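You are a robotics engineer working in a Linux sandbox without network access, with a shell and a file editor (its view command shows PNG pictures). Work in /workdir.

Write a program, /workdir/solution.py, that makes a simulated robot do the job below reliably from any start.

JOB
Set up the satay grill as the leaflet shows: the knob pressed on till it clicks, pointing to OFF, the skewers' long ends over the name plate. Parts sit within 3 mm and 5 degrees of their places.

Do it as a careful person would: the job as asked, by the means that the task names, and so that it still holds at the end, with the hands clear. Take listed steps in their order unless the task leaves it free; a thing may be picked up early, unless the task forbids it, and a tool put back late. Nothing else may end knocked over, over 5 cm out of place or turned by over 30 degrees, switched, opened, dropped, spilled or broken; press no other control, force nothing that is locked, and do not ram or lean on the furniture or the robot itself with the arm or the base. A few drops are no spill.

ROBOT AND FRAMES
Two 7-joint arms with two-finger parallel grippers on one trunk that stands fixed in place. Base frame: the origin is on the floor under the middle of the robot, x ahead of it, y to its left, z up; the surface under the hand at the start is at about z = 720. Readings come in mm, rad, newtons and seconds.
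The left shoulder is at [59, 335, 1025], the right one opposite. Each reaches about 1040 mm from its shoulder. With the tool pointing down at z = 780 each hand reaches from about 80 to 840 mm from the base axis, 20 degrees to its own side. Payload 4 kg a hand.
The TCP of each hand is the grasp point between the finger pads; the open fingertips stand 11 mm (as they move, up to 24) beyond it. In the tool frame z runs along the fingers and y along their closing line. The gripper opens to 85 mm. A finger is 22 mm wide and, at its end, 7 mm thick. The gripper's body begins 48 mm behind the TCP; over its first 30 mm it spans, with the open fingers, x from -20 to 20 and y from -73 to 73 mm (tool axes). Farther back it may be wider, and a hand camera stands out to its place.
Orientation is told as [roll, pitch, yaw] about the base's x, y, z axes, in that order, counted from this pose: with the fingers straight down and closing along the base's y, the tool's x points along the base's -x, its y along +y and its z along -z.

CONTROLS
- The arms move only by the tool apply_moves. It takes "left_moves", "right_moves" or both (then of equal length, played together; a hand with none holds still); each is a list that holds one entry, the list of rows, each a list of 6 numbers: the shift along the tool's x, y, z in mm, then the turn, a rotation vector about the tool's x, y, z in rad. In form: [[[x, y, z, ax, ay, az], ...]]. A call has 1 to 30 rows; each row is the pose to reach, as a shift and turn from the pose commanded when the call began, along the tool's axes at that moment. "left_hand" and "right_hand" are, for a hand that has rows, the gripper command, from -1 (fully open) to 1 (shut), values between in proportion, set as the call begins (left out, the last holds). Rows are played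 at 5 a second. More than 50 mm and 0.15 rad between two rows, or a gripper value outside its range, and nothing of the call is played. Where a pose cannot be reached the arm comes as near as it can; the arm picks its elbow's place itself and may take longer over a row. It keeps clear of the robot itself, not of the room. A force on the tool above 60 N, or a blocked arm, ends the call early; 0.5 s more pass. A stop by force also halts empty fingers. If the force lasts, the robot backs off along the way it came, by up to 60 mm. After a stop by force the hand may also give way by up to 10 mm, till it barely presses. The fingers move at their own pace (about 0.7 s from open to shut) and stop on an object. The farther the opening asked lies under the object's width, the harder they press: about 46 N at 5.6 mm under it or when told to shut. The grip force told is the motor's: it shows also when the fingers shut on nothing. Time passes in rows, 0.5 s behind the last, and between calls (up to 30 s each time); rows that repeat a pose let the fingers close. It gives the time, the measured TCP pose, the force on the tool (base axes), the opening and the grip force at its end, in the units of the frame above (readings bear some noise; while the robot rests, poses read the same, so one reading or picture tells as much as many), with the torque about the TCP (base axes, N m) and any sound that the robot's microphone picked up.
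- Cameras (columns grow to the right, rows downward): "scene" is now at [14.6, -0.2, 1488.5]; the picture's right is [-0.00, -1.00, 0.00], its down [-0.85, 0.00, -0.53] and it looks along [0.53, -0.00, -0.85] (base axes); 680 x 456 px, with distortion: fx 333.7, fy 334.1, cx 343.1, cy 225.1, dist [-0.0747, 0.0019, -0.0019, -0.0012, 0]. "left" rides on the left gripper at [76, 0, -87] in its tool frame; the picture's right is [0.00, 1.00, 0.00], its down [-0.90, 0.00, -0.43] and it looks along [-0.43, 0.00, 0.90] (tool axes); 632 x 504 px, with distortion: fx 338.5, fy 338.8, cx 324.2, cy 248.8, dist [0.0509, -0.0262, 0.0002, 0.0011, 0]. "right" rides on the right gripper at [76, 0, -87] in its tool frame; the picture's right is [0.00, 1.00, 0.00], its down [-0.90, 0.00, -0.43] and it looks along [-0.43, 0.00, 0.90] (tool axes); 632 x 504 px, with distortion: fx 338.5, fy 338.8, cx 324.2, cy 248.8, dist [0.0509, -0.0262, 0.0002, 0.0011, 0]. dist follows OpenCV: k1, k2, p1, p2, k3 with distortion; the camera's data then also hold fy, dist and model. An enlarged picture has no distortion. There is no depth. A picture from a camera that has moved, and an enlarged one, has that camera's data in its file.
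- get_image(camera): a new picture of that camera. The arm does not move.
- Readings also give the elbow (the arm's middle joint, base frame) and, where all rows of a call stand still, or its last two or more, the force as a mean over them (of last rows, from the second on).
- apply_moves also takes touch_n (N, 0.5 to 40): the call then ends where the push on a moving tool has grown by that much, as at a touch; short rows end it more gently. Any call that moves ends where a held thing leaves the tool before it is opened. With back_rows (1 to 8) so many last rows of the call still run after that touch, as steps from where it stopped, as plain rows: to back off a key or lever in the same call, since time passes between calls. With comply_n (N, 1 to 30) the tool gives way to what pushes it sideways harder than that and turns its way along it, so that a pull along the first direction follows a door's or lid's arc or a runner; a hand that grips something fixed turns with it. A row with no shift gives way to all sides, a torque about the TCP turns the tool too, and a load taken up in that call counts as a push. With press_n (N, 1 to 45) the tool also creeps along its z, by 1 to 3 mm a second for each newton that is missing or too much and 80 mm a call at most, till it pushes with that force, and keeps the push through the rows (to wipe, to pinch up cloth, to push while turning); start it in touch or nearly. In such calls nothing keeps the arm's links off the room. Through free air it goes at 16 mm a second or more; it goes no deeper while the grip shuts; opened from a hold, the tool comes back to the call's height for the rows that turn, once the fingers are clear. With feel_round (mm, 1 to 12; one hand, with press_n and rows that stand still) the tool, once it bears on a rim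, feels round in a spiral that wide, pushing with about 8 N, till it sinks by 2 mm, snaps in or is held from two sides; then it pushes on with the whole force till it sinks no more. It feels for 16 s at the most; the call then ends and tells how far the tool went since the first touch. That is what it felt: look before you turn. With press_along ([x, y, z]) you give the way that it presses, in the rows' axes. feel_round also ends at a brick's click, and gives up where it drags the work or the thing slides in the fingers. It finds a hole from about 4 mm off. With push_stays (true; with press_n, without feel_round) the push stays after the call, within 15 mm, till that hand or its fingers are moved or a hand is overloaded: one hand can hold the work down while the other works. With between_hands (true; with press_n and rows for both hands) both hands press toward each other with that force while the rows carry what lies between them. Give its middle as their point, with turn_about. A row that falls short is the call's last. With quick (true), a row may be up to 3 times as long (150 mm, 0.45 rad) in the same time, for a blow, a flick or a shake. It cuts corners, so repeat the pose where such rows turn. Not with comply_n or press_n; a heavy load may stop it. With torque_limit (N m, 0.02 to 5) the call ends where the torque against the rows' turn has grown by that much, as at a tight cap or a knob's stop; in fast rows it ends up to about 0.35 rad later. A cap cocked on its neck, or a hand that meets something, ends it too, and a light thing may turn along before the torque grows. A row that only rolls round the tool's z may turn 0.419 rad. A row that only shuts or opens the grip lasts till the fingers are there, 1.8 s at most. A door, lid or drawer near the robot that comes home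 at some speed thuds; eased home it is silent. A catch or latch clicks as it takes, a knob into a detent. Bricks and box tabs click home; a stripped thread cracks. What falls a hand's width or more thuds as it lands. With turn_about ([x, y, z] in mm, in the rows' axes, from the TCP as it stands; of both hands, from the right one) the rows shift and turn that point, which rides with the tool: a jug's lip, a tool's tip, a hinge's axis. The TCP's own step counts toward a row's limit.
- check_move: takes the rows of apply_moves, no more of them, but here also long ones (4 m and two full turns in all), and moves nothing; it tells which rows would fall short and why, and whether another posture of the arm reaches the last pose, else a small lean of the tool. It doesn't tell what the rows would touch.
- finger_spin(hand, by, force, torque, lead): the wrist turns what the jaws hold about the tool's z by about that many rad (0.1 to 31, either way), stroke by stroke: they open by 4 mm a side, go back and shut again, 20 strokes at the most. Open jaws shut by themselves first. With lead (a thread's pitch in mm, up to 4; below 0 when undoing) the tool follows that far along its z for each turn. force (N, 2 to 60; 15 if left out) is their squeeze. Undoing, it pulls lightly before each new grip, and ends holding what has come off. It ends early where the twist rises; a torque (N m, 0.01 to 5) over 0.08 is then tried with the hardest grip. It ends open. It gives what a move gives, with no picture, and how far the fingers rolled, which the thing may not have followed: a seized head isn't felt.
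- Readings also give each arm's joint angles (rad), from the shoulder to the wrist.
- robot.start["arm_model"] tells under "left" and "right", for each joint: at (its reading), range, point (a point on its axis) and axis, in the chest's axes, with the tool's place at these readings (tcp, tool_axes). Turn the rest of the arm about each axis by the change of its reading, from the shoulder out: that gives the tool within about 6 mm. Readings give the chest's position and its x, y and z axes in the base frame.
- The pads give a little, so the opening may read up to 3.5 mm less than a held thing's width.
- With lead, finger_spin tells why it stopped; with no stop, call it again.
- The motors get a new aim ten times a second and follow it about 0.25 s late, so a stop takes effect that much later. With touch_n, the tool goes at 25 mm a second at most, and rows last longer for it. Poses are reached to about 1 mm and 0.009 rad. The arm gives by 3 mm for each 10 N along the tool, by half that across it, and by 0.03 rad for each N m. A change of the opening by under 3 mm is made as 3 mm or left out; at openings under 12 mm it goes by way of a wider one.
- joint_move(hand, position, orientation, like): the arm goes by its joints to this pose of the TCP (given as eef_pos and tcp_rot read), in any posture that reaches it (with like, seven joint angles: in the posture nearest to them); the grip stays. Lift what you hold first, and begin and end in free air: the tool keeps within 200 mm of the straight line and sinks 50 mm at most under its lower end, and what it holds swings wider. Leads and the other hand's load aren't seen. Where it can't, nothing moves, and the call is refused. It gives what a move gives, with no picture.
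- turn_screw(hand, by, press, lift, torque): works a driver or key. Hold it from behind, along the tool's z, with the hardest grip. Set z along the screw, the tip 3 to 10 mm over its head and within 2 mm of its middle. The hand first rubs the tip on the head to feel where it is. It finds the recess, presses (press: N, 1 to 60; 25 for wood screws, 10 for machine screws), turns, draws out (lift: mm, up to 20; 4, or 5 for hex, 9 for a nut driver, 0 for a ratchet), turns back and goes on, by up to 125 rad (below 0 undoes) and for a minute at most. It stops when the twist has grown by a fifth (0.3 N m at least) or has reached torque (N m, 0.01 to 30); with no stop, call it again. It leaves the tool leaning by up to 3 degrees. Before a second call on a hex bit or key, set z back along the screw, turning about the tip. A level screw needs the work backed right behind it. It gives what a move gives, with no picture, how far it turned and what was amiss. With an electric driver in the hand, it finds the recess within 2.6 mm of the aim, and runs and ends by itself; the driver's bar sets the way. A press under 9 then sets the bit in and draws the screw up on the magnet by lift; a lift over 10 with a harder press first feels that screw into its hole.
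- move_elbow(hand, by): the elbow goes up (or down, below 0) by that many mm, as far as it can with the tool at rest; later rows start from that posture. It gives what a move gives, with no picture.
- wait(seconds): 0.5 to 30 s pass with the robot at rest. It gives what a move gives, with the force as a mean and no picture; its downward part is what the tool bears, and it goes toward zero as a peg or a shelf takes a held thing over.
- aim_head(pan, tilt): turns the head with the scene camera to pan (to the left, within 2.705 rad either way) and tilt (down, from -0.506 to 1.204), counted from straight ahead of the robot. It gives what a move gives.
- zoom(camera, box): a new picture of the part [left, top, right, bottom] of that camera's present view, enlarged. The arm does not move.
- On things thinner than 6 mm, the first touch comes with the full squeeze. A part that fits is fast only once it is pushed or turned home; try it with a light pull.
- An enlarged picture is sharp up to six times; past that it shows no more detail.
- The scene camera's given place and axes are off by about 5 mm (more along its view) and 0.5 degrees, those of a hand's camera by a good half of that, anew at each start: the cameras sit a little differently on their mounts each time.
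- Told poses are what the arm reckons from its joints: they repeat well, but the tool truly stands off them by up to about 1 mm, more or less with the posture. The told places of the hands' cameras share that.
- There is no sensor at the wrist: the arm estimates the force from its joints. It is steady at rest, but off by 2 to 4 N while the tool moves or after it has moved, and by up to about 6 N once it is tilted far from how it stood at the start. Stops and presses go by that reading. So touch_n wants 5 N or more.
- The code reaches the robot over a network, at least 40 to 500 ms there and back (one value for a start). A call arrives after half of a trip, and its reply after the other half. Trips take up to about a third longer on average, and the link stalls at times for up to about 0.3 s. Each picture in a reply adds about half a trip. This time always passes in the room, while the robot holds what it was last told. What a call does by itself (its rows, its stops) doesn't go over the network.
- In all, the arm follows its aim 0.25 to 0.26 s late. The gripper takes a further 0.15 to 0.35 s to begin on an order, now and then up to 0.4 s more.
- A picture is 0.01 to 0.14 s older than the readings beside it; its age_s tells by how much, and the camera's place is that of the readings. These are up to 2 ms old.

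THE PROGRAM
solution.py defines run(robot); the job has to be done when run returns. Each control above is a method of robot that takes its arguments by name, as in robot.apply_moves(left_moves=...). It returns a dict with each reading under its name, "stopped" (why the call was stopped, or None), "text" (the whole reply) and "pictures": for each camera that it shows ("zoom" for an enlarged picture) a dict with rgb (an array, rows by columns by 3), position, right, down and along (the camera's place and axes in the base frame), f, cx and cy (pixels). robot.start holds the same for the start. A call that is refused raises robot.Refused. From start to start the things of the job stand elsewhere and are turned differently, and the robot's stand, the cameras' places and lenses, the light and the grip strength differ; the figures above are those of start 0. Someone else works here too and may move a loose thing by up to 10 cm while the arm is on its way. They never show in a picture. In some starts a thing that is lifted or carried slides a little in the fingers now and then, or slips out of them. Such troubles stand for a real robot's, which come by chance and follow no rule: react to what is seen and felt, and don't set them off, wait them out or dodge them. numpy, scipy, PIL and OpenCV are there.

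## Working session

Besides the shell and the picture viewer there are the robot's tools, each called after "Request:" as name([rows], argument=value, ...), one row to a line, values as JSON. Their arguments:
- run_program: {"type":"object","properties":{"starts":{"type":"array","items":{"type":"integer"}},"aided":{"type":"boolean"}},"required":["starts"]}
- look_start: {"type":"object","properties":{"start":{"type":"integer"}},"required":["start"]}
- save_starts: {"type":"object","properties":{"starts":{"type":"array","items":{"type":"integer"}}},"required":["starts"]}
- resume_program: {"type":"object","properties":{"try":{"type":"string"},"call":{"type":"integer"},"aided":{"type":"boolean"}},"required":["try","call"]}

Start 0 reads:
t: 0.0
left_eef_pos: [423.4, 179.1, 1102.1]
left_tcp_rot: [0.0, 0.0, 0.002]
left_wrist_force: [0.0, 0.0, 0.0]
left_ft_torque: [0.0, 0.0, 0.0]
left_grip_width: 85.1
left_grasp_force: 0.1
left_joint angles: [-0.113, 0.251, -0.665, 1.445, 0.154, 1.499, 2.592]
left_elbow: [158.9, 348.1, 1433.0]
right_eef_pos: [427.2, -169.9, 1075.7]
right_tcp_rot: [0.0, 0.0, 0.0]
right_wrist_force: [0.0, 0.0, 0.0]
right_ft_torque: [0.0, 0.0, 0.0]
right_grip_width: 85.1
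right_grasp_force: 0.0
right_joint angles: [-0.209, 0.318, -0.852, 1.496, 0.239, 1.436, 2.492]
right_elbow: [183.2, -363.9, 1426.0]
chest position: [-0.0, -0.0, 1024.9]
chest axes: [[1.0, 0.0, 0.0], [0.0, 1.0, 0.0], [0.0, 0.0, 1.0]]
head pan, tilt: [-0.002, 1.014]
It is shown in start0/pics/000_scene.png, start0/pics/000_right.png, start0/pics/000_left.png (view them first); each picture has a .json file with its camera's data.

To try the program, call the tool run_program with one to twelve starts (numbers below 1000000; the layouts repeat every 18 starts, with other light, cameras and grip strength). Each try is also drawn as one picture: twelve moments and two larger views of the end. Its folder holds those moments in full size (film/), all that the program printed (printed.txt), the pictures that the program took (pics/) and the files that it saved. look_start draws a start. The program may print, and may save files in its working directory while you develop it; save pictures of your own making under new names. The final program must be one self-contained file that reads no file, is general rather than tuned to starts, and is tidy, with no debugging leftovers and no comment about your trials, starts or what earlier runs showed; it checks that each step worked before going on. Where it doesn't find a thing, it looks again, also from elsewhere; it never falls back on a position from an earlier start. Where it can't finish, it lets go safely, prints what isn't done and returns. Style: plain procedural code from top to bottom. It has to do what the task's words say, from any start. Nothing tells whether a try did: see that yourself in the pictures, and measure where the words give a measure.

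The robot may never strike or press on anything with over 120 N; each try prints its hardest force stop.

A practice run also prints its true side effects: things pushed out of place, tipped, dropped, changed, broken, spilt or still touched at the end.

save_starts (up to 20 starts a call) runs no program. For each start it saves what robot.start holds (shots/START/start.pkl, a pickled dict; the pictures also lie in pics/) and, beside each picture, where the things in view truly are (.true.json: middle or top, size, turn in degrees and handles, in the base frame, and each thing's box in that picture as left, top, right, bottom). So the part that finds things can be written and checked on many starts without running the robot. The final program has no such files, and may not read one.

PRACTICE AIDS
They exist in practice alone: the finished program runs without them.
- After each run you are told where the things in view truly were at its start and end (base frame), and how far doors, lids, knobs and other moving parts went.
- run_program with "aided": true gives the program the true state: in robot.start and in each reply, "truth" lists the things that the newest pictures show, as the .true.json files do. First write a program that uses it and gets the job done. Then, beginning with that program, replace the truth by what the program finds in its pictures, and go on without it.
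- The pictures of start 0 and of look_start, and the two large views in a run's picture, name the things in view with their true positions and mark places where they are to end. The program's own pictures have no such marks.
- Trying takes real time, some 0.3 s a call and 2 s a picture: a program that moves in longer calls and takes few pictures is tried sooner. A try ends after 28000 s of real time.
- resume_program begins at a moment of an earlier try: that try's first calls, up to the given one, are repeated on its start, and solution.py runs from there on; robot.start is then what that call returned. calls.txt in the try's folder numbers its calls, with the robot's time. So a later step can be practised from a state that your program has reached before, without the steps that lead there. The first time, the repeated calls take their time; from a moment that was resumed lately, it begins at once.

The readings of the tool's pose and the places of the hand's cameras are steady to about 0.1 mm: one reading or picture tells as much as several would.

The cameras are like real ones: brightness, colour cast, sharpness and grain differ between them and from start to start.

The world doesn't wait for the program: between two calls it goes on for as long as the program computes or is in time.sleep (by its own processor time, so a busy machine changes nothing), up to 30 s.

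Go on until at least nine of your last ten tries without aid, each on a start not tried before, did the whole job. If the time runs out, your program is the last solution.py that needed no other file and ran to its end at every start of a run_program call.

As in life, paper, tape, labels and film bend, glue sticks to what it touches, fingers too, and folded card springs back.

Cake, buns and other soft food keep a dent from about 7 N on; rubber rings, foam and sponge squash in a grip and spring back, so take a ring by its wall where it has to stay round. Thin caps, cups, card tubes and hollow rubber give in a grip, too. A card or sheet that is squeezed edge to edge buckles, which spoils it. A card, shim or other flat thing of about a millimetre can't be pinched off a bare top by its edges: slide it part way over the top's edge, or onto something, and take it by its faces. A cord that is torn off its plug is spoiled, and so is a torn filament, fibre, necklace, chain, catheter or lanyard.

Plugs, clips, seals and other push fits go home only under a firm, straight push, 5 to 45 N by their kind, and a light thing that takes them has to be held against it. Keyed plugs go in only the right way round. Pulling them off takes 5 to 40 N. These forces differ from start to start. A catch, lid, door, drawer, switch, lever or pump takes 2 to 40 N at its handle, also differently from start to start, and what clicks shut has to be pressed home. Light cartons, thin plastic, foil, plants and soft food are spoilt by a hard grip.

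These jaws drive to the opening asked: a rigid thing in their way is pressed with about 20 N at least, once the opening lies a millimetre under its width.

```bash
cd /workdir; ls -laR . | head -50; cat start0/pics/*.json; nproc; python3 -c "import cv2,scipy,numpy,sys;print(cv2.__version__,scipy.__version__,numpy.__version__,sys.version)"
```

```text
.:
total 16
drwxr-xr-x  4 agent agent 4096 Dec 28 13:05 .
drwxr-xr-x 22 root  root  4096 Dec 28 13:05 ..
drwxr-xr-x  2 agent agent 4096 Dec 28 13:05 pics
drwxr-xr-x  3 agent agent 4096 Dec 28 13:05 start0

./pics:
total 8
drwxr-xr-x 2 agent agent 4096 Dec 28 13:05 .
drwxr-xr-x 4 agent agent 4096 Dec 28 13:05 ..

./start0:
total 12
drwxr-xr-x 3 agent agent 4096 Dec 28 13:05 .
drwxr-xr-x 4 agent agent 4096 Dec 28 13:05 ..
drwxr-xr-x 2 agent agent 4096 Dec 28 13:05 pics

./start0/pics:
total 1240
drwxr-xr-x 2 agent agent   4096 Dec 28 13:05 .
drwxr-xr-x 3 agent agent   4096 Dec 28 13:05 ..
-rw-r--r-- 1 agent agent    271 Jan  1  1970 000_left.json
-rw-r--r-- 1 agent agent 394804 Jan  1  1970 000_left.png
-rw-r--r-- 1 agent agent    272 Jan  1  1970 000_right.json
-rw-r--r-- 1 agent agent 421515 Jan  1  1970 000_right.png
-rw-r--r-- 1 agent agent    272 Jan  1  1970 000_scene.json
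-rw-r--r-- 1 agent agent 429773 Jan  1  1970 000_scene.png
{"position": [347.0, 179.3, 1189.3], "right": [-0.0009, 1.0, 0.0013], "down": [0.9024, 0.0003, 0.4309], "along": [0.4309, 0.0016, -0.9024], "f": 338.5, "cx": 324.2, "cy": 248.8, "fy": 338.8, "dist": [0.0509, -0.0262, 0.0002, 0.0011, 0], "model": "radial", "age_s": 0.128}{"position": [350.6, -170.1, 1163.1], "right": [0.0008, 1.0, 0.0017], "down": [0.9024, -0.0015, 0.4309], "along": [0.4309, 0.0012, -0.9024], "f": 338.5, "cx": 324.2, "cy": 248.8, "fy": 338.8, "dist": [0.0509, -0.0262, 0.0002, 0.0011, 0], "model": "radial", "age_s": 0.112}{"position": [14.6, -0.2, 1488.5], "right": [-0.0022, -1.0, 0.0], "down": [-0.8493, 0.0019, -0.5279], "along": [0.5279, -0.0012, -0.8493], "f": 333.7, "cx": 343.1, "cy": 225.1, "fy": 334.1, "dist": [-0.0747, 0.0019, -0.0019, -0.0012, 0], "model": "radial", "age_s": 0.118}2
4.12.0 1.16.1 2.3.5 3.13.15 (main, Aug  5 2026, 12:25:43) [GCC 15.3.0]
```

View /workdir/start0/pics/000_scene.png

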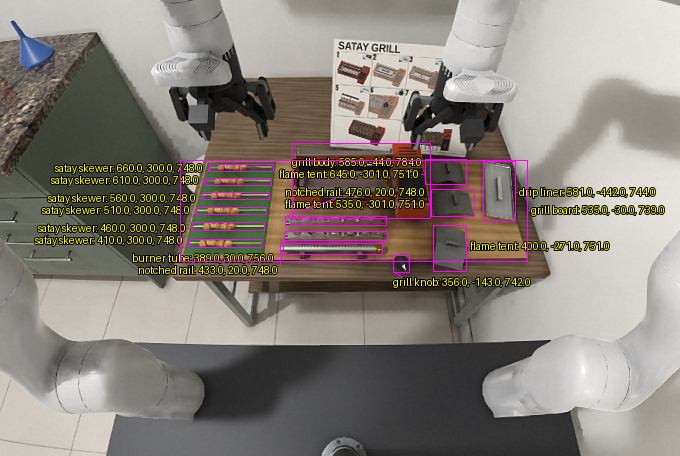

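View /workdir/start0/pics/000_right.png

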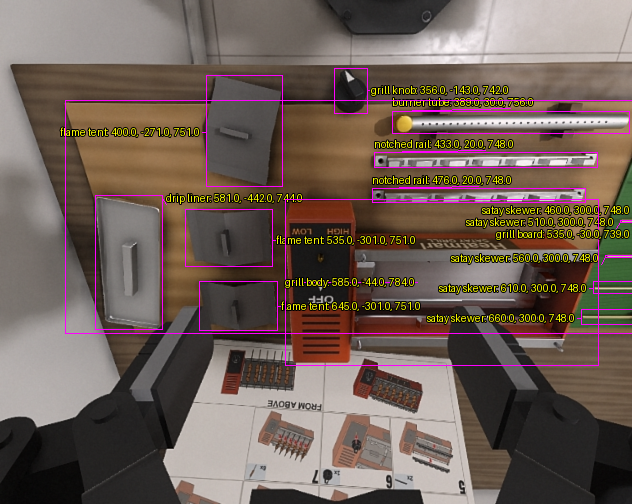

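View /workdir/start0/pics/000_left.png

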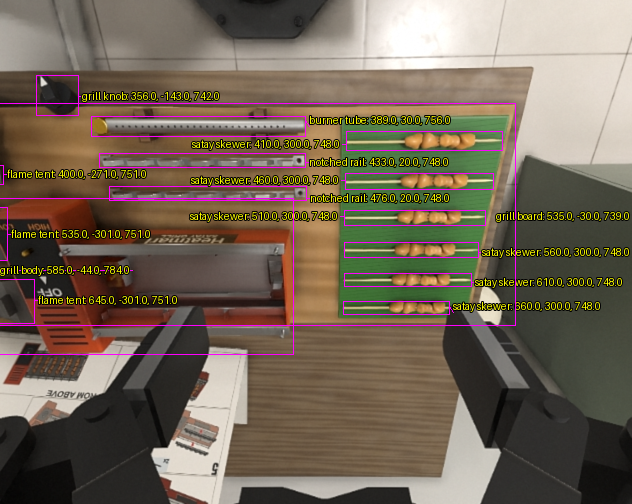

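Request:
save_starts(starts=[0,1,2,3,4,5,6,7,8,9,10,11,12,13,14,15,16,17])

```text
shots/0: start.pkl, pics/000_scene.true.json, pics/000_right.true.json, pics/000_left.true.json
shots/1: start.pkl, pics/000_scene.true.json, pics/000_right.true.json, pics/000_left.true.json
shots/2: start.pkl, pics/000_scene.true.json, pics/000_right.true.json, pics/000_left.true.json
shots/3: start.pkl, pics/000_scene.true.json, pics/000_right.true.json, pics/000_left.true.json
shots/4: start.pkl, pics/000_scene.true.json, pics/000_right.true.json, pics/000_left.true.json
shots/5: start.pkl, pics/000_scene.true.json, pics/000_right.true.json, pics/000_left.true.json
shots/6: start.pkl, pics/000_scene.true.json, pics/000_right.true.json, pics/000_left.true.json
shots/7: start.pkl, pics/000_scene.true.json, pics/000_right.true.json, pics/000_left.true.json
shots/8: start.pkl, pics/000_scene.true.json, pics/000_right.true.json, pics/000_left.true.json
shots/9: start.pkl, pics/000_scene.true.json, pics/000_right.true.json, pics/000_left.true.json
shots/10: start.pkl, pics/000_scene.true.json, pics/000_right.true.json, pics/000_left.true.json
shots/11: start.pkl, pics/000_scene.true.json, pics/000_right.true.json, pics/000_left.true.json
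shots/12: start.pkl, pics/000_scene.true.json, pics/000_right.true.json, pics/000_left.true.json
shots/13: start.pkl, pics/000_scene.true.json, pics/000_right.true.json, pics/000_left.true.json
shots/14: start.pkl, pics/000_scene.true.json, pics/000_right.true.json, pics/000_left.true.json
shots/15: start.pkl, pics/000_scene.true.json, pics/000_right.true.json, pics/000_left.true.json
shots/16: start.pkl, pics/000_scene.true.json, pics/000_right.true.json, pics/000_left.true.json
shots/17: start.pkl, pics/000_scene.true.json, pics/000_right.true.json, pics/000_left.true.json
```

```bash
cd /workdir; ls shots/0 shots/0/pics; cat shots/0/pics/000_scene.true.json; python3 -c "
import pickle
d=pickle.load(open('shots/0/start.pkl','rb'))
for k,v in d.items():
    if k=='pictures':
        for c,p in v.items(): print(c,{a:(b if a!='rgb' else b.shape) for a,b in p.items()})
    else: print(k,repr(v))
"
```

```text
shots/0:
pics
start.pkl

shots/0/pics:
000_left.json
000_left.png
000_left.true.json
000_right.json
000_right.png
000_right.true.json
000_scene.json
000_scene.png
000_scene.true.json
{"time_s": 0.0, "things": [{"name": "drip liner", "centre": [581.0, -442.0, 744.0], "size": [198.0, 78.0, 19.0], "yaw": 168.0, "tilt": 0, "foot_top_z": [735.0, 754.0], "box": [483, 161, 515, 221]}, {"name": "burner tube", "centre": [389.0, 30.0, 756.0], "size": [248.0, 19.0, 22.0], "yaw": -90.0, "tilt": 0, "foot_top_z": [745.0, 767.0], "box": [280, 243, 382, 254]}, {"name": "flame tent", "centre": [400.0, -271.0, 751.0], "size": [76.0, 108.0, 32.0], "yaw": 77.0, "tilt": 8, "foot_top_z": [726.0, 776.0], "box": [433, 225, 466, 271]}, {"name": "flame tent", "centre": [535.0, -301.0, 751.0], "size": [76.0, 108.0, 32.0], "yaw": 0.0, "tilt": 0, "foot_top_z": [735.0, 767.0], "box": [431, 189,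 474, 216]}, {"name": "flame tent", "centre": [645.0, -301.0, 751.0], "size": [76.0, 108.0, 32.0], "yaw": 0.0, "tilt": 0, "foot_top_z": [735.0, 767.0], "box": [425, 159, 466, 184]}, {"name": "notched rail", "centre": [476.0, 20.0, 748.0], "size": [262.0, 13.0, 26.0], "yaw": -90.0, "tilt": 0, "foot_top_z": [735.0, 761.0], "box": [285, 216, 386, 225]}, {"name": "notched rail", "centre": [433.0, 20.0, 748.0], "size": [262.0, 13.0, 26.0], "yaw": -90.0, "tilt": 0, "foot_top_z": [735.0, 761.0], "box": [284, 231, 387, 240]}, {"name": "satay skewer", "centre": [410.0, 300.0, 748.0], "size": [18.0, 191.0, 18.0], "yaw": 0.0, "tilt": 0, "foot_top_z": [739.0, 757.0], "box": [189, 239, 262, 247]}, {"name": "satay skewer", "centre": [460.0, 300.0, 748.0], "size": [18.0, 191.0, 18.0], "yaw": 0.0, "tilt": 0, "foot_top_z": [739.0, 757.0], "box": [192, 222, 264, 230]}, {"name": "satay skewer", "centre": [510.0, 300.0, 748.0], "size": [18.0, 191.0, 18.0], "yaw": 0.0, "tilt": 0, "foot_top_z": [739.0, 757.0], "box": [196, 207, 266, 214]}, {"name": "satay skewer", "centre": [560.0, 300.0, 748.0], "size": [18.0, 191.0, 18.0], "yaw": 0.0, "tilt": 0, "foot_top_z": [739.0, 757.0], "box": [202, 192, 269, 199]}, {"name": "satay skewer", "centre": [610.0, 300.0, 748.0], "size": [18.0, 191.0, 18.0], "yaw": 0.0, "tilt": 0, "foot_top_z": [739.0, 757.0], "box": [205, 178, 271, 185]}, {"name": "satay skewer", "centre": [660.0, 300.0, 748.0], "size": [18.0, 191.0, 18.0], "yaw": 0.0, "tilt": 0, "foot_top_z": [739.0, 757.0], "box": [209, 164, 273, 171]}, {"name": "grill knob", "centre": [356.0, -143.0, 742.0], "size": [36.0, 35.0, 28.0], "yaw": 113.0, "tilt": 38, "foot_top_z": [716.0, 768.0], "box": [393, 255, 409, 272]}, {"name": "grill body", "centre": [585.0, -44.0, 784.0], "size": [344.0, 210.0, 98.0],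 "yaw": -90.0, "tilt": 0, "foot_top_z": [735.0, 833.0], "box": [292, 143, 430, 218]}, {"name": "grill board", "centre": [535.0, -30.0, 739.0], "size": [880.0, 330.0, 38.0], "yaw": -90.0, "tilt": 0, "foot_top_z": [720.0, 758.0], "box": [180, 160, 527, 261]}]}stopped None
text 't: 0.0\nleft_eef_pos: [423.4, 179.1, 1102.1]\nleft_tcp_rot: [0.0, 0.0, 0.002]\nleft_wrist_force: [0.0, 0.0, 0.0]\nleft_ft_torque: [0.0, 0.0, 0.0]\nleft_grip_width: 85.1\nleft_grasp_force: 0.1\nleft_joint angles: [-0.113, 0.251, -0.665, 1.445, 0.154, 1.499, 2.592]\nleft_elbow: [158.9, 348.1, 1433.0]\nright_eef_pos: [427.2, -169.9, 1075.7]\nright_tcp_rot: [0.0, 0.0, 0.0]\nright_wrist_force: [0.0, 0.0, 0.0]\nright_ft_torque: [0.0, 0.0, 0.0]\nright_grip_width: 85.1\nright_grasp_force: 0.0\nright_joint angles: [-0.209, 0.318, -0.852, 1.496, 0.239, 1.436, 2.492]\nright_elbow: [183.2, -363.9, 1426.0]\nchest position: [-0.0, -0.0, 1024.9]\nchest axes: [[1.0, 0.0, 0.0], [0.0, 1.0, 0.0], [0.0, 0.0, 1.0]]\nhead pan, tilt: [-0.002, 1.014]'
t 0.0
left_eef_pos [423.4, 179.1, 1102.1]
left_tcp_rot [0.0, 0.0, 0.002]
left_wrist_force [0.0, 0.0, 0.0]
left_ft_torque [0.0, 0.0, 0.0]
left_grip_width 85.1
left_grasp_force 0.1
left_joint angles [-0.113, 0.251, -0.665, 1.445, 0.154, 1.499, 2.592]
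left_elbow [158.9, 348.1, 1433.0]
right_eef_pos [427.2, -169.9, 1075.7]
right_tcp_rot [0.0, 0.0, 0.0]
right_wrist_force [0.0, 0.0, 0.0]
right_ft_torque [0.0, 0.0, 0.0]
right_grip_width 85.1
right_grasp_force 0.0
right_joint angles [-0.209, 0.318, -0.852, 1.496, 0.239, 1.436, 2.492]
right_elbow [183.2, -363.9, 1426.0]
chest position [-0.0, -0.0, 1024.9]
chest axes [[1.0, 0.0, 0.0], [0.0, 1.0, 0.0], [0.0, 0.0, 1.0]]
head pan, tilt [-0.002, 1.014]
scene {'position': array([ 1.4600e+01, -2.0000e-01,  1.4885e+03]), 'right': array([-0.0022, -1.    ,  0.    ]), 'down': array([-0.8493,  0.0019, -0.5279]), 'along': array([ 0.5279, -0.0012, -0.8493]), 'f': 333.7, 'cx': 343.1, 'cy': 225.1, 'fy': 334.1, 'dist': array([-0.0747,  0.0019, -0.0019, -0.0012,  0.    ]), 'model': 'radial', 'age_s': 0.118, 'rgb': (456, 680, 3)}
right {'position': array([ 350.6, -170.1, 1163.1]), 'right': array([8.0e-04, 1.0e+00, 1.7e-03]), 'down': array([ 0.9024, -0.0015,  0.4309]), 'along': array([ 0.4309,  0.0012, -0.9024]), 'f': 338.5, 'cx': 324.2, 'cy': 248.8, 'fy': 338.8, 'dist': array([ 0.0509, -0.0262,  0.0002,  0.0011,  0.    ]), 'model': 'radial', 'age_s': 0.112, 'rgb': (504, 632, 3)}
left {'position': array([ 347. ,  179.3, 1189.3]), 'right': array([-9.0e-04,  1.0e+00,  1.3e-03]), 'down': array([9.024e-01, 3.000e-04, 4.309e-01]), 'along': array([ 0.4309,  0.0016, -0.9024]), 'f': 338.5, 'cx': 324.2, 'cy': 248.8, 'fy': 338.8, 'dist': array([ 0.0509, -0.0262,  0.0002,  0.0011,  0.    ]), 'model': 'radial', 'age_s': 0.128, 'rgb': (504, 632, 3)}
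arm_model {'left': {'at': [-0.1138, 0.25098, -0.66567, 1.44478, 0.15411, 1.49854, 2.59216], 'range': [[-3.05433, 3.05433], [-2.19911, 2.19911], [-3.05433, 3.05433], [0.03491, 2.53073], [-3.05433, 3.05433], [-2.04204, 2.04204], [-3.05433, 3.05433]], 'point': [[60.0, 330.0, -128.4], [59.4, 335.3, 0.0], [110.6, 347.6, 203.8], [159.3, 348.1, 408.5], [333.6, 234.5, 394.5], [423.7, 179.3, 386.9], [423.6, 179.1, 219.4]], 'axis': [[0.0, 0.0, -1.0], [-0.1135, 0.9935, 0.0], [0.2468, 0.0282, 0.9687], [0.5051, 0.8493, -0.1534], [0.8515, -0.5194, -0.072], [0.5207, 0.8537, -0.0003], [-0.0001, -0.0003, -1.0]], 'slides': [False, False, False, False, False, False, False], 'tcp': [423.6, 179.0, 77.4], 'tool_axes': [[-1.0, -0.0017, 0.0001], [-0.0017, 1.0, -0.0003], [-0.0001, -0.0003, -1.0]]}, 'right': {'at': [-0.20874, 0.31835, -0.85085, 1.4954, 0.23963, 1.43588, 2.49268], 'range': [[-3.05433, 3.05433], [-2.19911, 2.19911], [-3.05433, 3.05433], [0.03491, 2.53073], [-3.05433, 3.05433], [-2.04204, 2.04204], [-3.05433, 3.05433]], 'point': [[60.0, -330.0, -128.4], [58.9, -335.3, 0.0], [122.0, -355.1, 199.8], [182.8, -363.7, 401.1], [343.8, -233.8, 374.6], [427.3, -170.2, 360.4], [427.2, -170.0, 193.0]], 'axis': [[0.0, 0.0, 1.0], [0.2073, 0.9783, 0.0], [-0.3062, 0.0649, -0.9498], [-0.5619, 0.793, 0.2353], [-0.7893, -0.5991, 0.1342], [-0.6046, 0.7966, 0.0002], [-0.0001, -0.0003, 1.0]], 'slides': [False, False, False, False, False, False, False], 'tcp': [427.2, -170.0, 50.9], 'tool_axes': [[-1.0, -0.0003, -0.0001], [-0.0003, 1.0, 0.0003], [0.0001, 0.0003, -1.0]]}}
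```

```bash
cd /workdir; python3 -c "
from PIL import Image
for k in range(2):
    W=Image.new('RGB',(680*3,456*3))
    for i in range(9):
        W.paste(Image.open(f'shots/{k*9+i}/pics/000_scene.png'),(680*(i%3),456*(i//3)))
    W.save(f'pics/all{k}.png')
"
```

```text
(no output)
```

View /workdir/pics/all0.png

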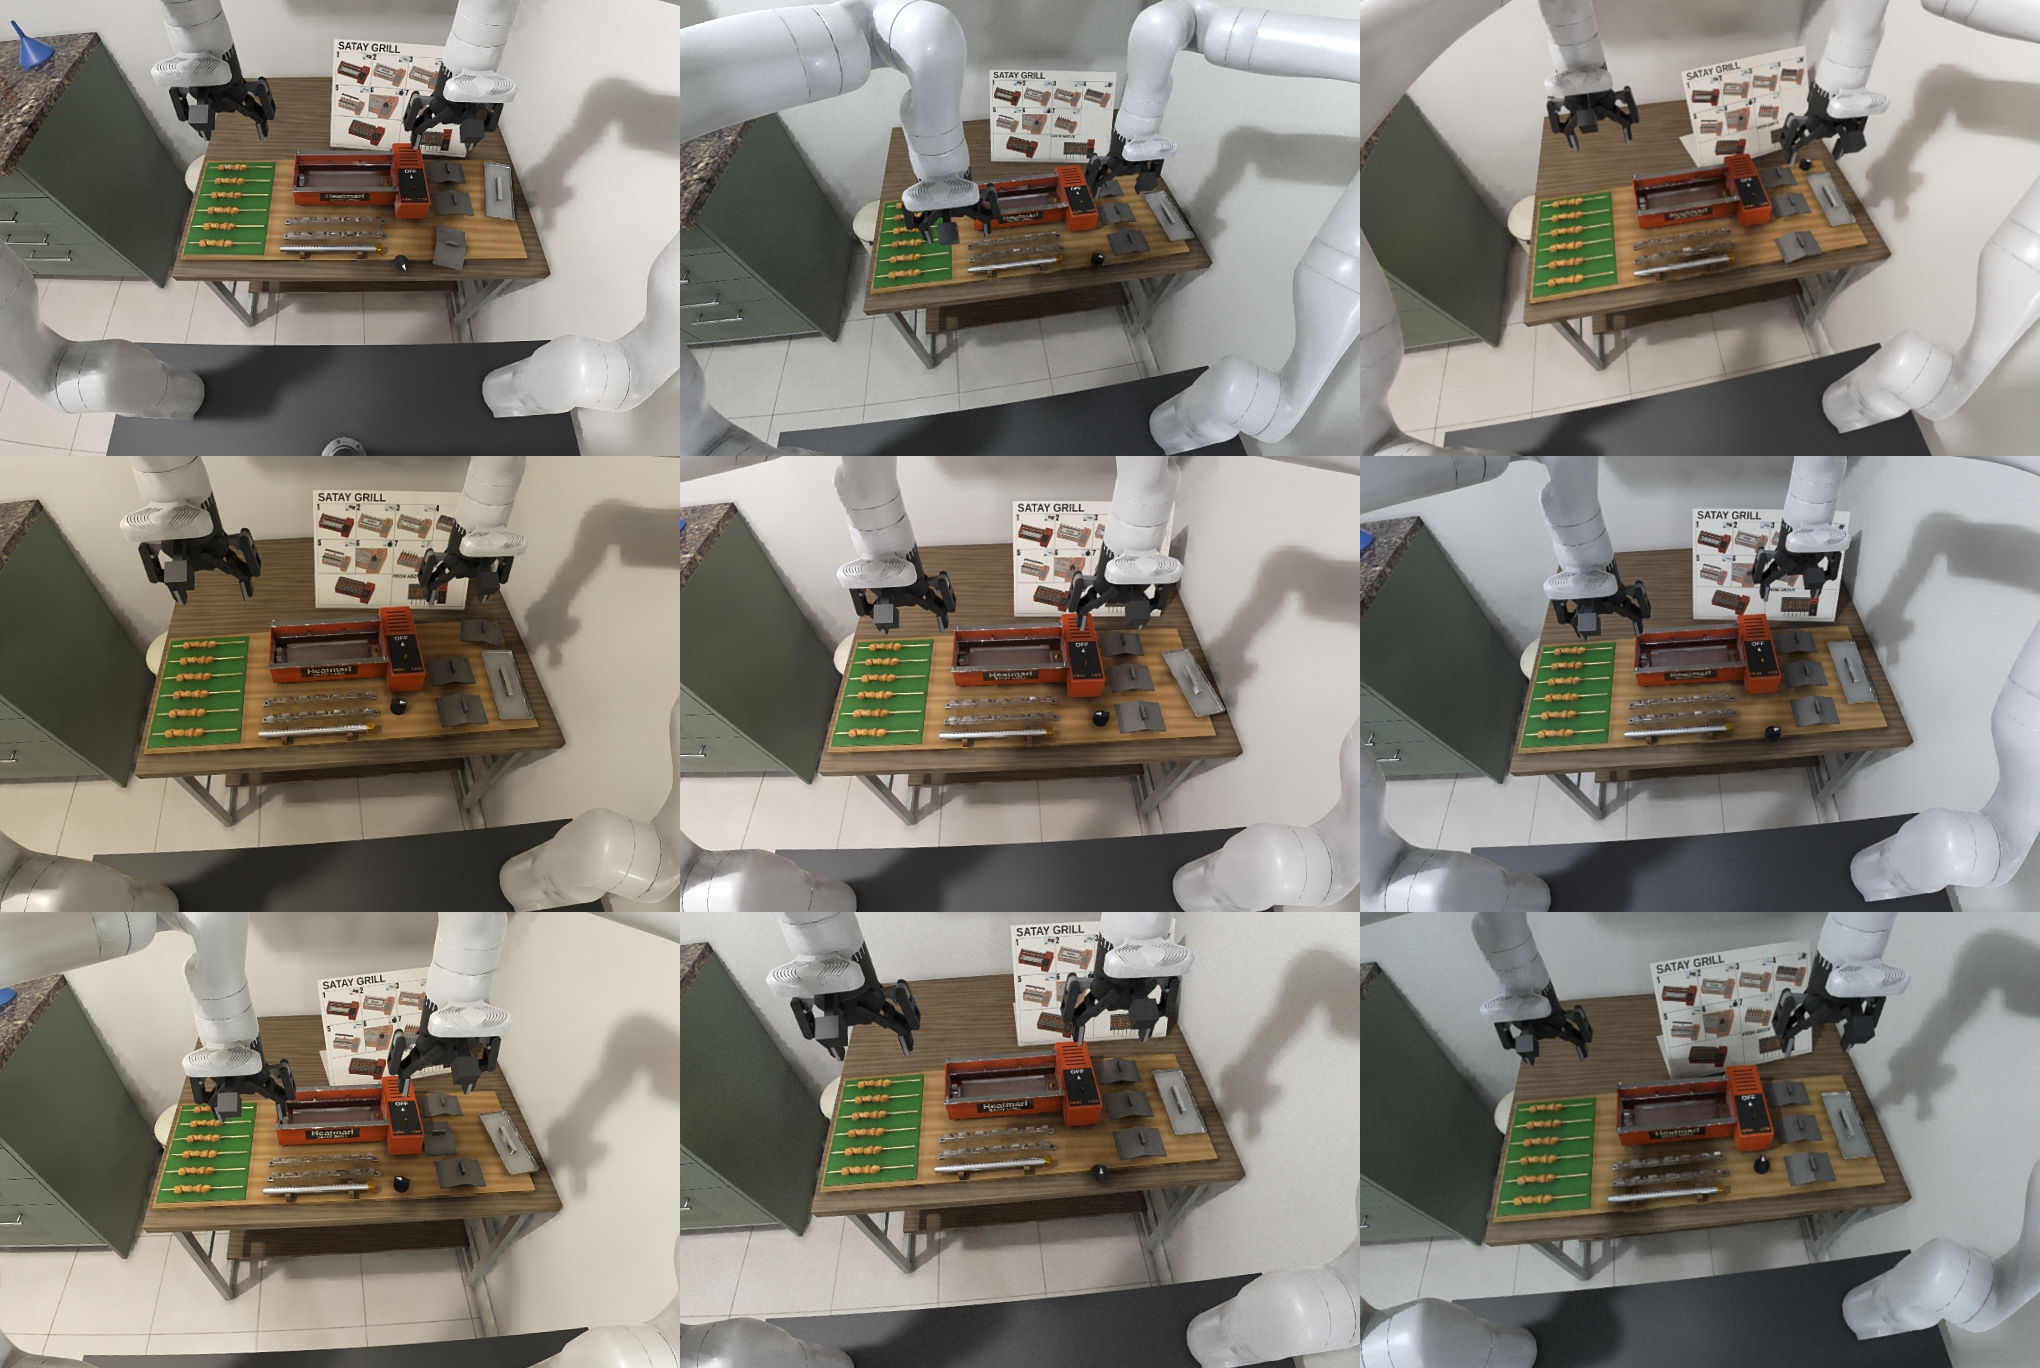

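View /workdir/pics/all1.png

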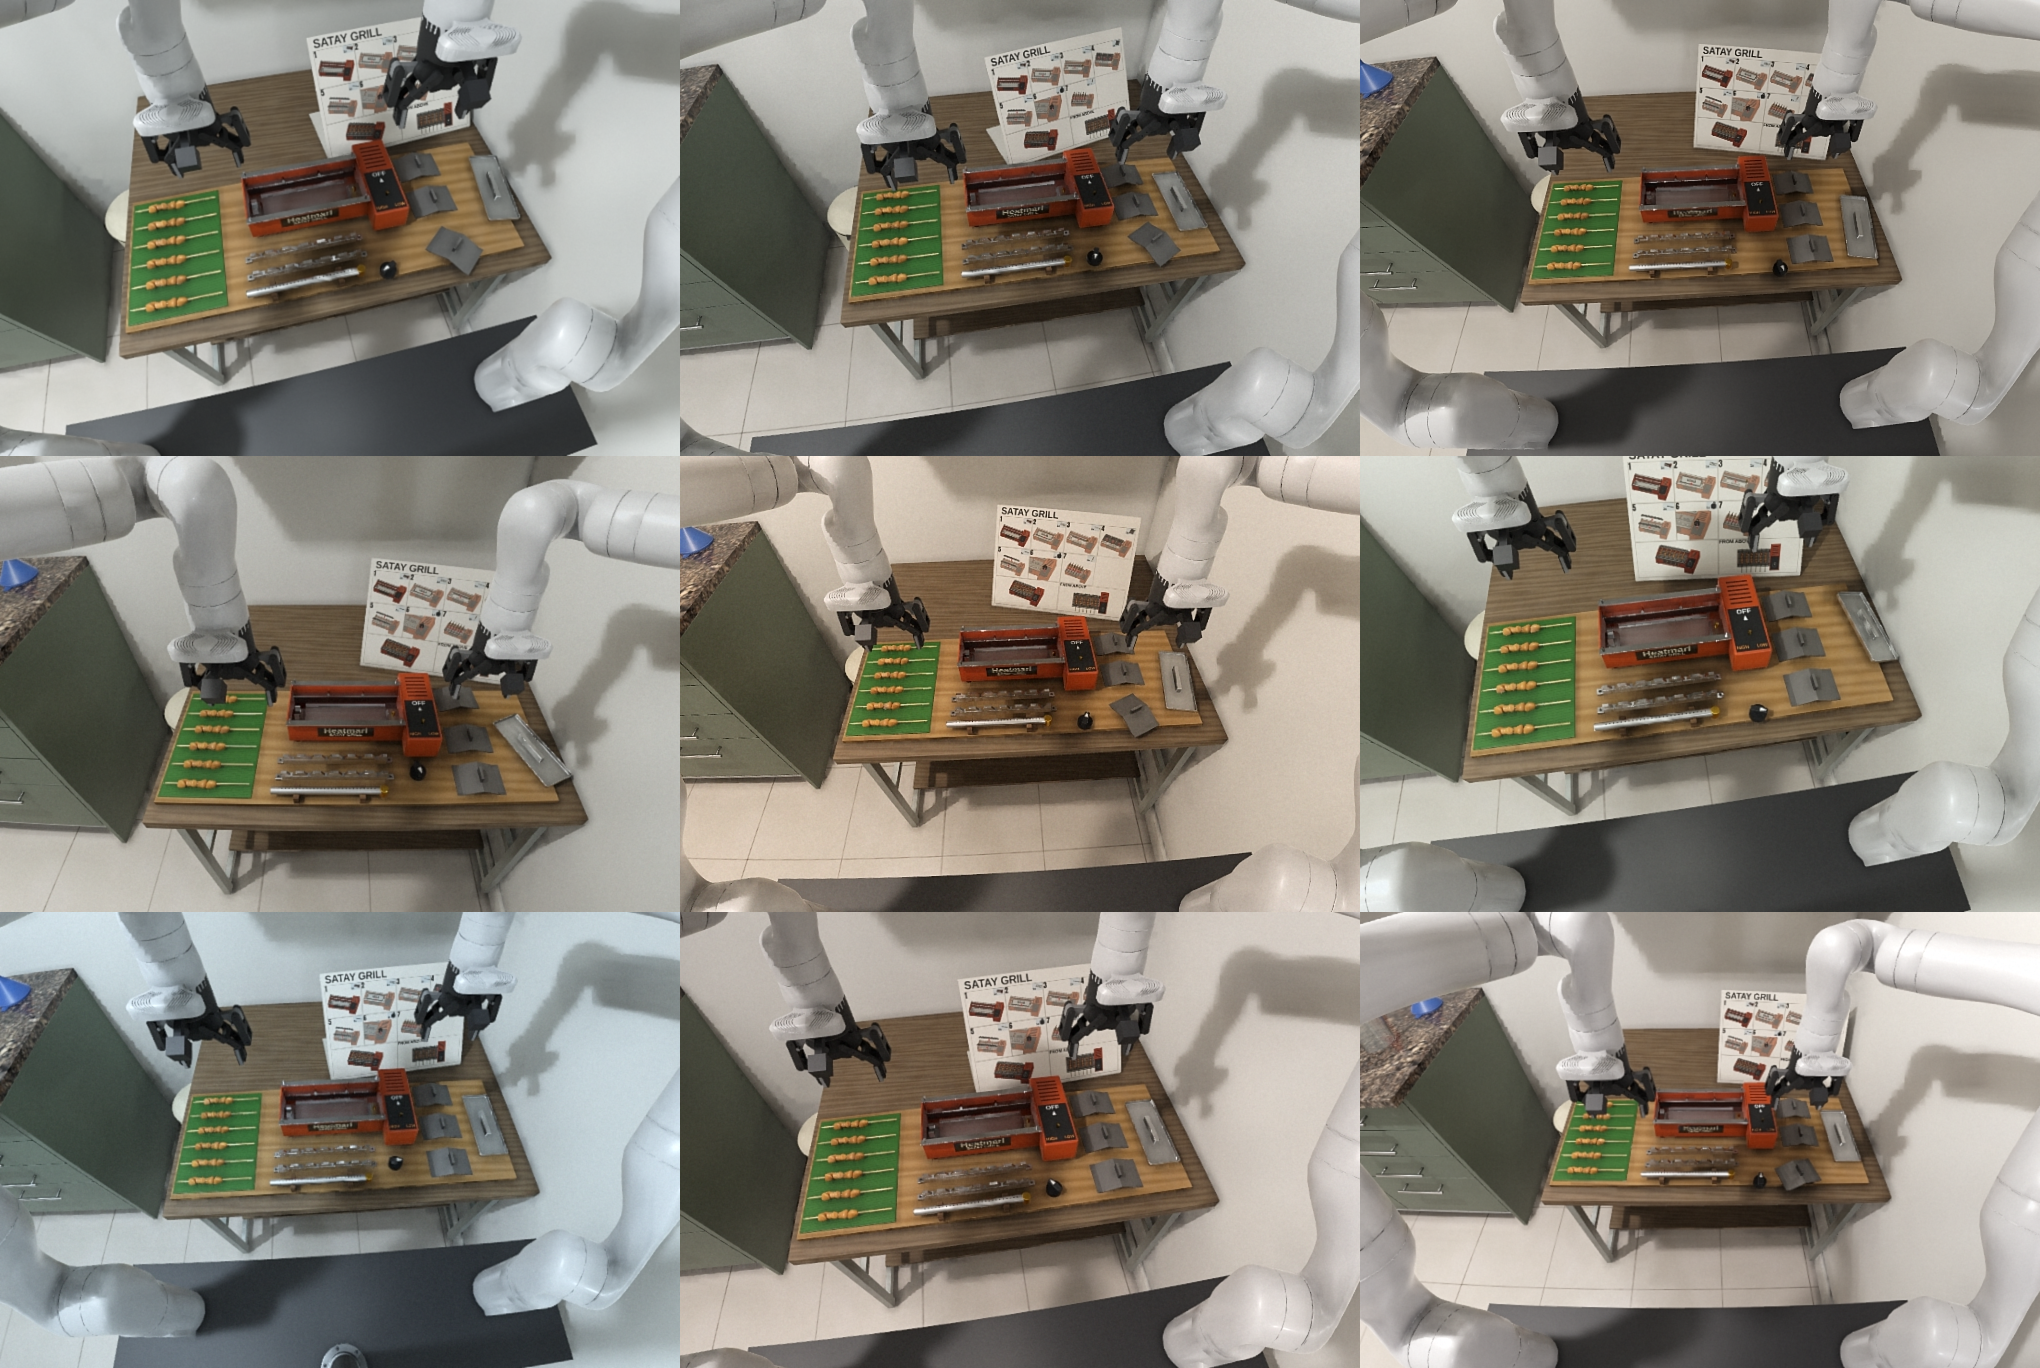

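```bash
cd /workdir; cat > tab.py <<'E'
import json,numpy as np,pickle
for s in range(18):
    T={}
    L=json.load(open(f'shots/{s}/pics/000_scene.true.json'))['things']
    d=pickle.load(open(f'shots/{s}/start.pkl','rb'))
    g=[t for t in L if t['name']=='grill body'][0]
    a=np.radians(g['yaw']+90);R=np.array([[np.cos(a),np.sin(a)],[-np.sin(a),np.cos(a)]])
    print(s,'grill',g['centre'],g['yaw'],'L',d['left_eef_pos'],d['left_tcp_rot'],'R',d['right_eef_pos'],d['right_tcp_rot'],'chest',d['chest position'],d['chest axes'][0],len(L))
    out=[]
    for t in L:
        p=R@(np.array(t['centre'][:2])-g['centre'][:2])
        if t['name'] in('drip liner','flame tent','grill knob') or s<2 or t['tilt']:
            out.append(f"{t['name'].split()[1]}({p[0]:.0f},{p[1]:.0f},{t['centre'][2]-g['centre'][2]+49:.0f} y{(t['yaw']-g['yaw']-90+180)%360-180:.0f} t{t['tilt']})")
    print('    ',' '.join(out))
E
python3 tab.py
cat > solution.py <<'E'
import numpy as np
def run(robot):
    print(robot.start['text'])
    r=robot.apply_moves(right_moves=[[[0,-40*i,0,0,0,0] for i in range(1,5)]],left_moves=[[[0,20*i,0,0,0,0] for i in range(1,5)]])
    print(r['text']); print(r.keys(), r['pictures'].keys())
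    for box in ([325,30,475,160],[330,45,400,92],[395,45,470,92],[330,85,400,125],[380,85,450,125],[335,112,400,155],[395,112,470,160],[280,135,440,225],[275,205,395,265],[385,150,530,280],[180,155,285,260]):
        r=robot.zoom(camera='scene',box=box)
        print(r['text'],{k:(v if k!='rgb' else v.shape) for k,v in r['pictures']['zoom'].items()})
E
```

```text
0 grill [585.0, -44.0, 784.0] -90.0 L [423.4, 179.1, 1102.1] [0.0, 0.0, 0.002] R [427.2, -169.9, 1075.7] [0.0, 0.0, 0.0] chest [-0.0, -0.0, 1024.9] [1.0, 0.0, 0.0] 16
     liner(-4,-398,9 y168 t0) tube(-196,74,21 y-90 t0) tent(-185,-227,16 y77 t8) tent(-50,-257,16 y0 t0) tent(60,-257,16 y0 t0) rail(-109,64,13 y-90 t0) rail(-152,64,13 y-90 t0) skewer(-175,344,13 y0 t0) skewer(-125,344,13 y0 t0) skewer(-75,344,13 y0 t0) skewer(-25,344,13 y0 t0) skewer(25,344,13 y0 t0) skewer(75,344,13 y0 t0) knob(-229,-99,7 y113 t38) body(0,0,49 y-90 t0) board(-50,14,4 y-90 t0)
1 grill [685.0, -144.0, 784.0] -90.0 L [374.2, 39.5, 1060.6] [0.002, -0.005, -0.002] R [465.0, -281.0, 1022.3] [0.002, -0.002, -0.002] chest [0.1, 0.1, 1024.6] [1.0, -0.0004, 0.0] 16
     liner(-79,-411,9 y-176 t0) tube(-196,74,21 y-90 t0) tent(-160,-257,16 y0 t0) tent(-50,-257,16 y0 t0) tent(60,-257,16 y0 t0) rail(-109,64,13 y-90 t0) rail(-152,64,13 y-90 t0) skewer(-175,344,13 y0 t0) skewer(-125,344,13 y0 t0) skewer(-75,344,13 y0 t0) skewer(-25,344,13 y0 t0) skewer(25,344,13 y0 t0) skewer(75,344,13 y0 t0) knob(-206,-149,14 y145 t0) body(0,0,49 y-90 t0) board(-50,14,4 y-90 t0)
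2 grill [635.0, -144.0, 784.0] -90.0 L [540.1, 57.5, 1085.5] [0.0, 0.0, -0.002] R [439.4, -320.0, 1071.4] [0.0, 0.0, -0.002] chest [0.1, -0.2, 1024.8] [1.0, -0.0004, 0.0] 16
     liner(-50,-381,9 y0 t0) tent(-187,-231,16 y5 t0) tent(-50,-257,16 y0 t0) tent(60,-257,16 y0 t0) knob(92,-361,14 y151 t0)
3 grill [585.0, -44.0, 784.0] -90.0 L [433.1, 154.2, 1116.9] [0.0, 0.0, 0.0] R [491.0, -233.1, 1030.0] [0.0, -0.002, -0.002] chest [0.1, 0.2, 1024.9] [1.0, -0.0004, 0.0] 16
     liner(-96,-381,9 y-3 t0) tent(-160,-257,16 y0 t0) tent(-50,-257,16 y0 t0) tent(68,-369,16 y164 t0) knob(-141,-112,14 y165 t0)
4 grill [585.0, -44.0, 784.0] -90.0 L [436.1, 145.5, 1056.9] [0.0, 0.0, 0.0] R [427.3, -170.0, 1057.6] [0.0, -0.002, 0.0] chest [0.0, -0.1, 1024.8] [1.0, 0.0, 0.0] 16
     liner(-67,-409,9 y-170 t0) tent(-160,-257,16 y0 t0) tent(-50,-257,16 y0 t0) tent(60,-257,16 y0 t0) knob(-160,-163,14 y-4 t0)
5 grill [585.0, -44.0, 784.0] -90.0 L [442.8, 125.3, 1045.9] [-0.002, 0.002, 0.006] R [506.5, -198.1, 1047.9] [0.001, 0.002, -0.005] chest [-0.0, 0.0, 1024.7] [1.0, -0.0004, 0.0] 16
     liner(-50,-381,9 y0 t0) tent(-160,-257,16 y0 t0) tent(-50,-257,16 y0 t0) tent(60,-257,16 y0 t0) knob(-213,-141,14 y-168 t0)Traceback (most recent call last):
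  File "/workdir/tab.py", line 6, in <module>
    g=[t for t in L if t['name']=='grill body'][0]
      ~~~~~~~~~~~~~~~~~~~~~~~~~~~~~~~~~~~~~~~~~^^^
IndexError: list index out of range
```

Request:
run_program(starts=[0], aided=true)

```text
start 0: the program ran to its end; ended at 7 s after 12 calls; force stops 0; side effects: none; picture: runs/002_start0/film.png
truly, at the start (base frame, mm): drip liner middle [581.0, -442.0, 744.0], turned 168.0 degrees; burner tube middle [389.0, 30.0, 756.0], turned -90.0 degrees; flame tent middle [400.0, -271.0, 751.0], turned 77.0 degrees; flame tent middle [535.0, -301.0, 751.0], turned 0.0 degrees; flame tent middle [645.0, -301.0, 751.0], turned 0.0 degrees; notched rail middle [476.0, 20.0, 748.0], turned -90.0 degrees; notched rail middle [433.0, 20.0, 748.0], turned -90.0 degrees; satay skewer middle [410.0, 300.0, 748.0], turned 0.0 degrees; satay skewer middle [460.0, 300.0, 748.0], turned 0.0 degrees; satay skewer middle [510.0, 300.0, 748.0], turned 0.0 degrees; satay skewer middle [560.0, 300.0, 748.0], turned 0.0 degrees; satay skewer middle [610.0, 300.0, 748.0], turned 0.0 degrees; satay skewer middle [660.0, 300.0, 748.0], turned 0.0 degrees; grill knob middle [356.0, -143.0, 742.0], turned 113.0 degrees; grill body middle [585.0, -44.0, 784.0], turned -90.0 degrees; grill board middle [535.0, -30.0, 739.0], turned -90.0 degrees
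truly, at the end (base frame, mm): drip liner middle [581.0, -442.0, 744.0], turned 168.0 degrees; burner tube middle [389.0, 30.0, 756.0], turned -90.0 degrees; flame tent middle [400.0, -271.0, 751.0], turned 77.0 degrees; flame tent middle [535.0, -301.0, 751.0], turned 0.0 degrees; flame tent middle [645.0, -301.0, 751.0], turned 0.0 degrees; notched rail middle [476.0, 20.0, 748.0], turned -90.0 degrees; notched rail middle [433.0, 20.0, 748.0], turned -90.0 degrees; satay skewer middle [410.0, 300.0, 748.0], turned 0.0 degrees; satay skewer middle [460.0, 300.0, 748.0], turned 0.0 degrees; satay skewer middle [510.0, 300.0, 748.0], turned 0.0 degrees; satay skewer middle [560.0, 300.0, 748.0], turned 0.0 degrees; satay skewer middle [610.0, 300.0, 748.0], turned 0.0 degrees; satay skewer middle [660.0, 300.0, 748.0], turned 0.0 degrees; grill knob middle [356.0, -143.0, 742.0], turned 113.0 degrees; leaf platter middle [535.0, 301.0, 737.0], turned -90.0 degrees; grill body middle [585.0, -44.0, 784.0], turned -90.0 degrees
osition': array([ 1.4600e+01, -1.0000e-01,  1.4885e+03]), 'right': array([-0.0022, -1.    ,  0.    ]), 'down': array([-0.8493,  0.0019, -0.528 ]), 'along': array([ 0.528 , -0.0012, -0.8493]), 'f': 3195.0, 'cx': 126.3, 'cy': 1387.9, 'age_s': 0.121, 'rgb': (455, 680, 3)}
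9.43 times; it has an f, cx and cy of its own {'position': array([ 1.4600e+01, -2.0000e-01,  1.4885e+03]), 'right': array([-0.0022, -1.    ,  0.    ]), 'down': array([-0.8493,  0.0019, -0.528 ]), 'along': array([ 0.5279, -0.0012, -0.8493]), 'f': 3147.6, 'cx': -350.6, 'cy': 1375.3, 'age_s': 0.133, 'rgb': (455, 680, 3)}
10.35 times; it has an f, cx and cy of its own {'position': array([ 1.4600e+01, -2.0000e-01,  1.4885e+03]), 'right': array([-0.0022, -1.    ,  0.    ]), 'down': array([-0.8493,  0.0019, -0.5279]), 'along': array([ 0.5279, -0.0012, -0.8493]), 'f': 3454.5, 'cx': 84.3, 'cy': 1180.8, 'age_s': 0.132, 'rgb': (455, 680, 3)}
8.78 times; it has an f, cx and cy of its own {'position': array([ 1.4600e+01, -2.0000e-01,  1.4885e+03]), 'right': array([-0.0022, -1.    ,  0.    ]), 'down': array([-0.8493,  0.0019, -0.5279]), 'along': array([ 0.5279, -0.0012, -0.8493]), 'f': 2930.7, 'cx': -457.7, 'cy': 1019.7, 'age_s': 0.12, 'rgb': (455, 680, 3)}
4.21 times; it has an f, cx and cy of its own {'position': array([ 1.4600e+01, -2.0000e-01,  1.4885e+03]), 'right': array([-0.0022, -1.    ,  0.    ]), 'down': array([-0.8493,  0.0019, -0.5279]), 'along': array([ 0.5279, -0.0012, -0.8493]), 'f': 1404.7, 'cx': 267.0, 'cy': 419.0, 'age_s': 0.132, 'rgb': (455, 680, 3)}
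5.64 times; it has an f, cx and cy of its own {'position': array([ 1.4600e+01, -2.0000e-01,  1.4885e+03]), 'right': array([-0.0022, -1.    ,  0.    ]), 'down': array([-0.8493,  0.0019, -0.5279]), 'along': array([ 0.5279, -0.0012, -0.8493]), 'f': 1883.1, 'cx': 385.9, 'cy': 171.3, 'age_s': 0.111, 'rgb': (455, 680, 3)}
3.41 times; it has an f, cx and cy of its own {'position': array([ 1.4600e+01, -2.0000e-01,  1.4885e+03]), 'right': array([-0.0022, -1.    ,  0.    ]), 'down': array([-0.8493,  0.0019, -0.5279]), 'along': array([ 0.5279, -0.0012, -0.8493]), 'f': 1136.8, 'cx': -59.7, 'cy': 262.4, 'age_s': 0.112, 'rgb': (455, 680, 3)}
4.26 times; it has an f, cx and cy of its own {'position': array([ 1.4600e+01, -2.0000e-01,  1.4885e+03]), 'right': array([-0.0022, -1.    ,  0.    ]), 'down': array([-0.8493,  0.0019, -0.5279]), 'along': array([ 0.5279, -0.0012, -0.8493]), 'f': 1421.5, 'cx': 818.1, 'cy': 303.3, 'age_s': 0.134, 'rgb': (455, 680, 3)}
```

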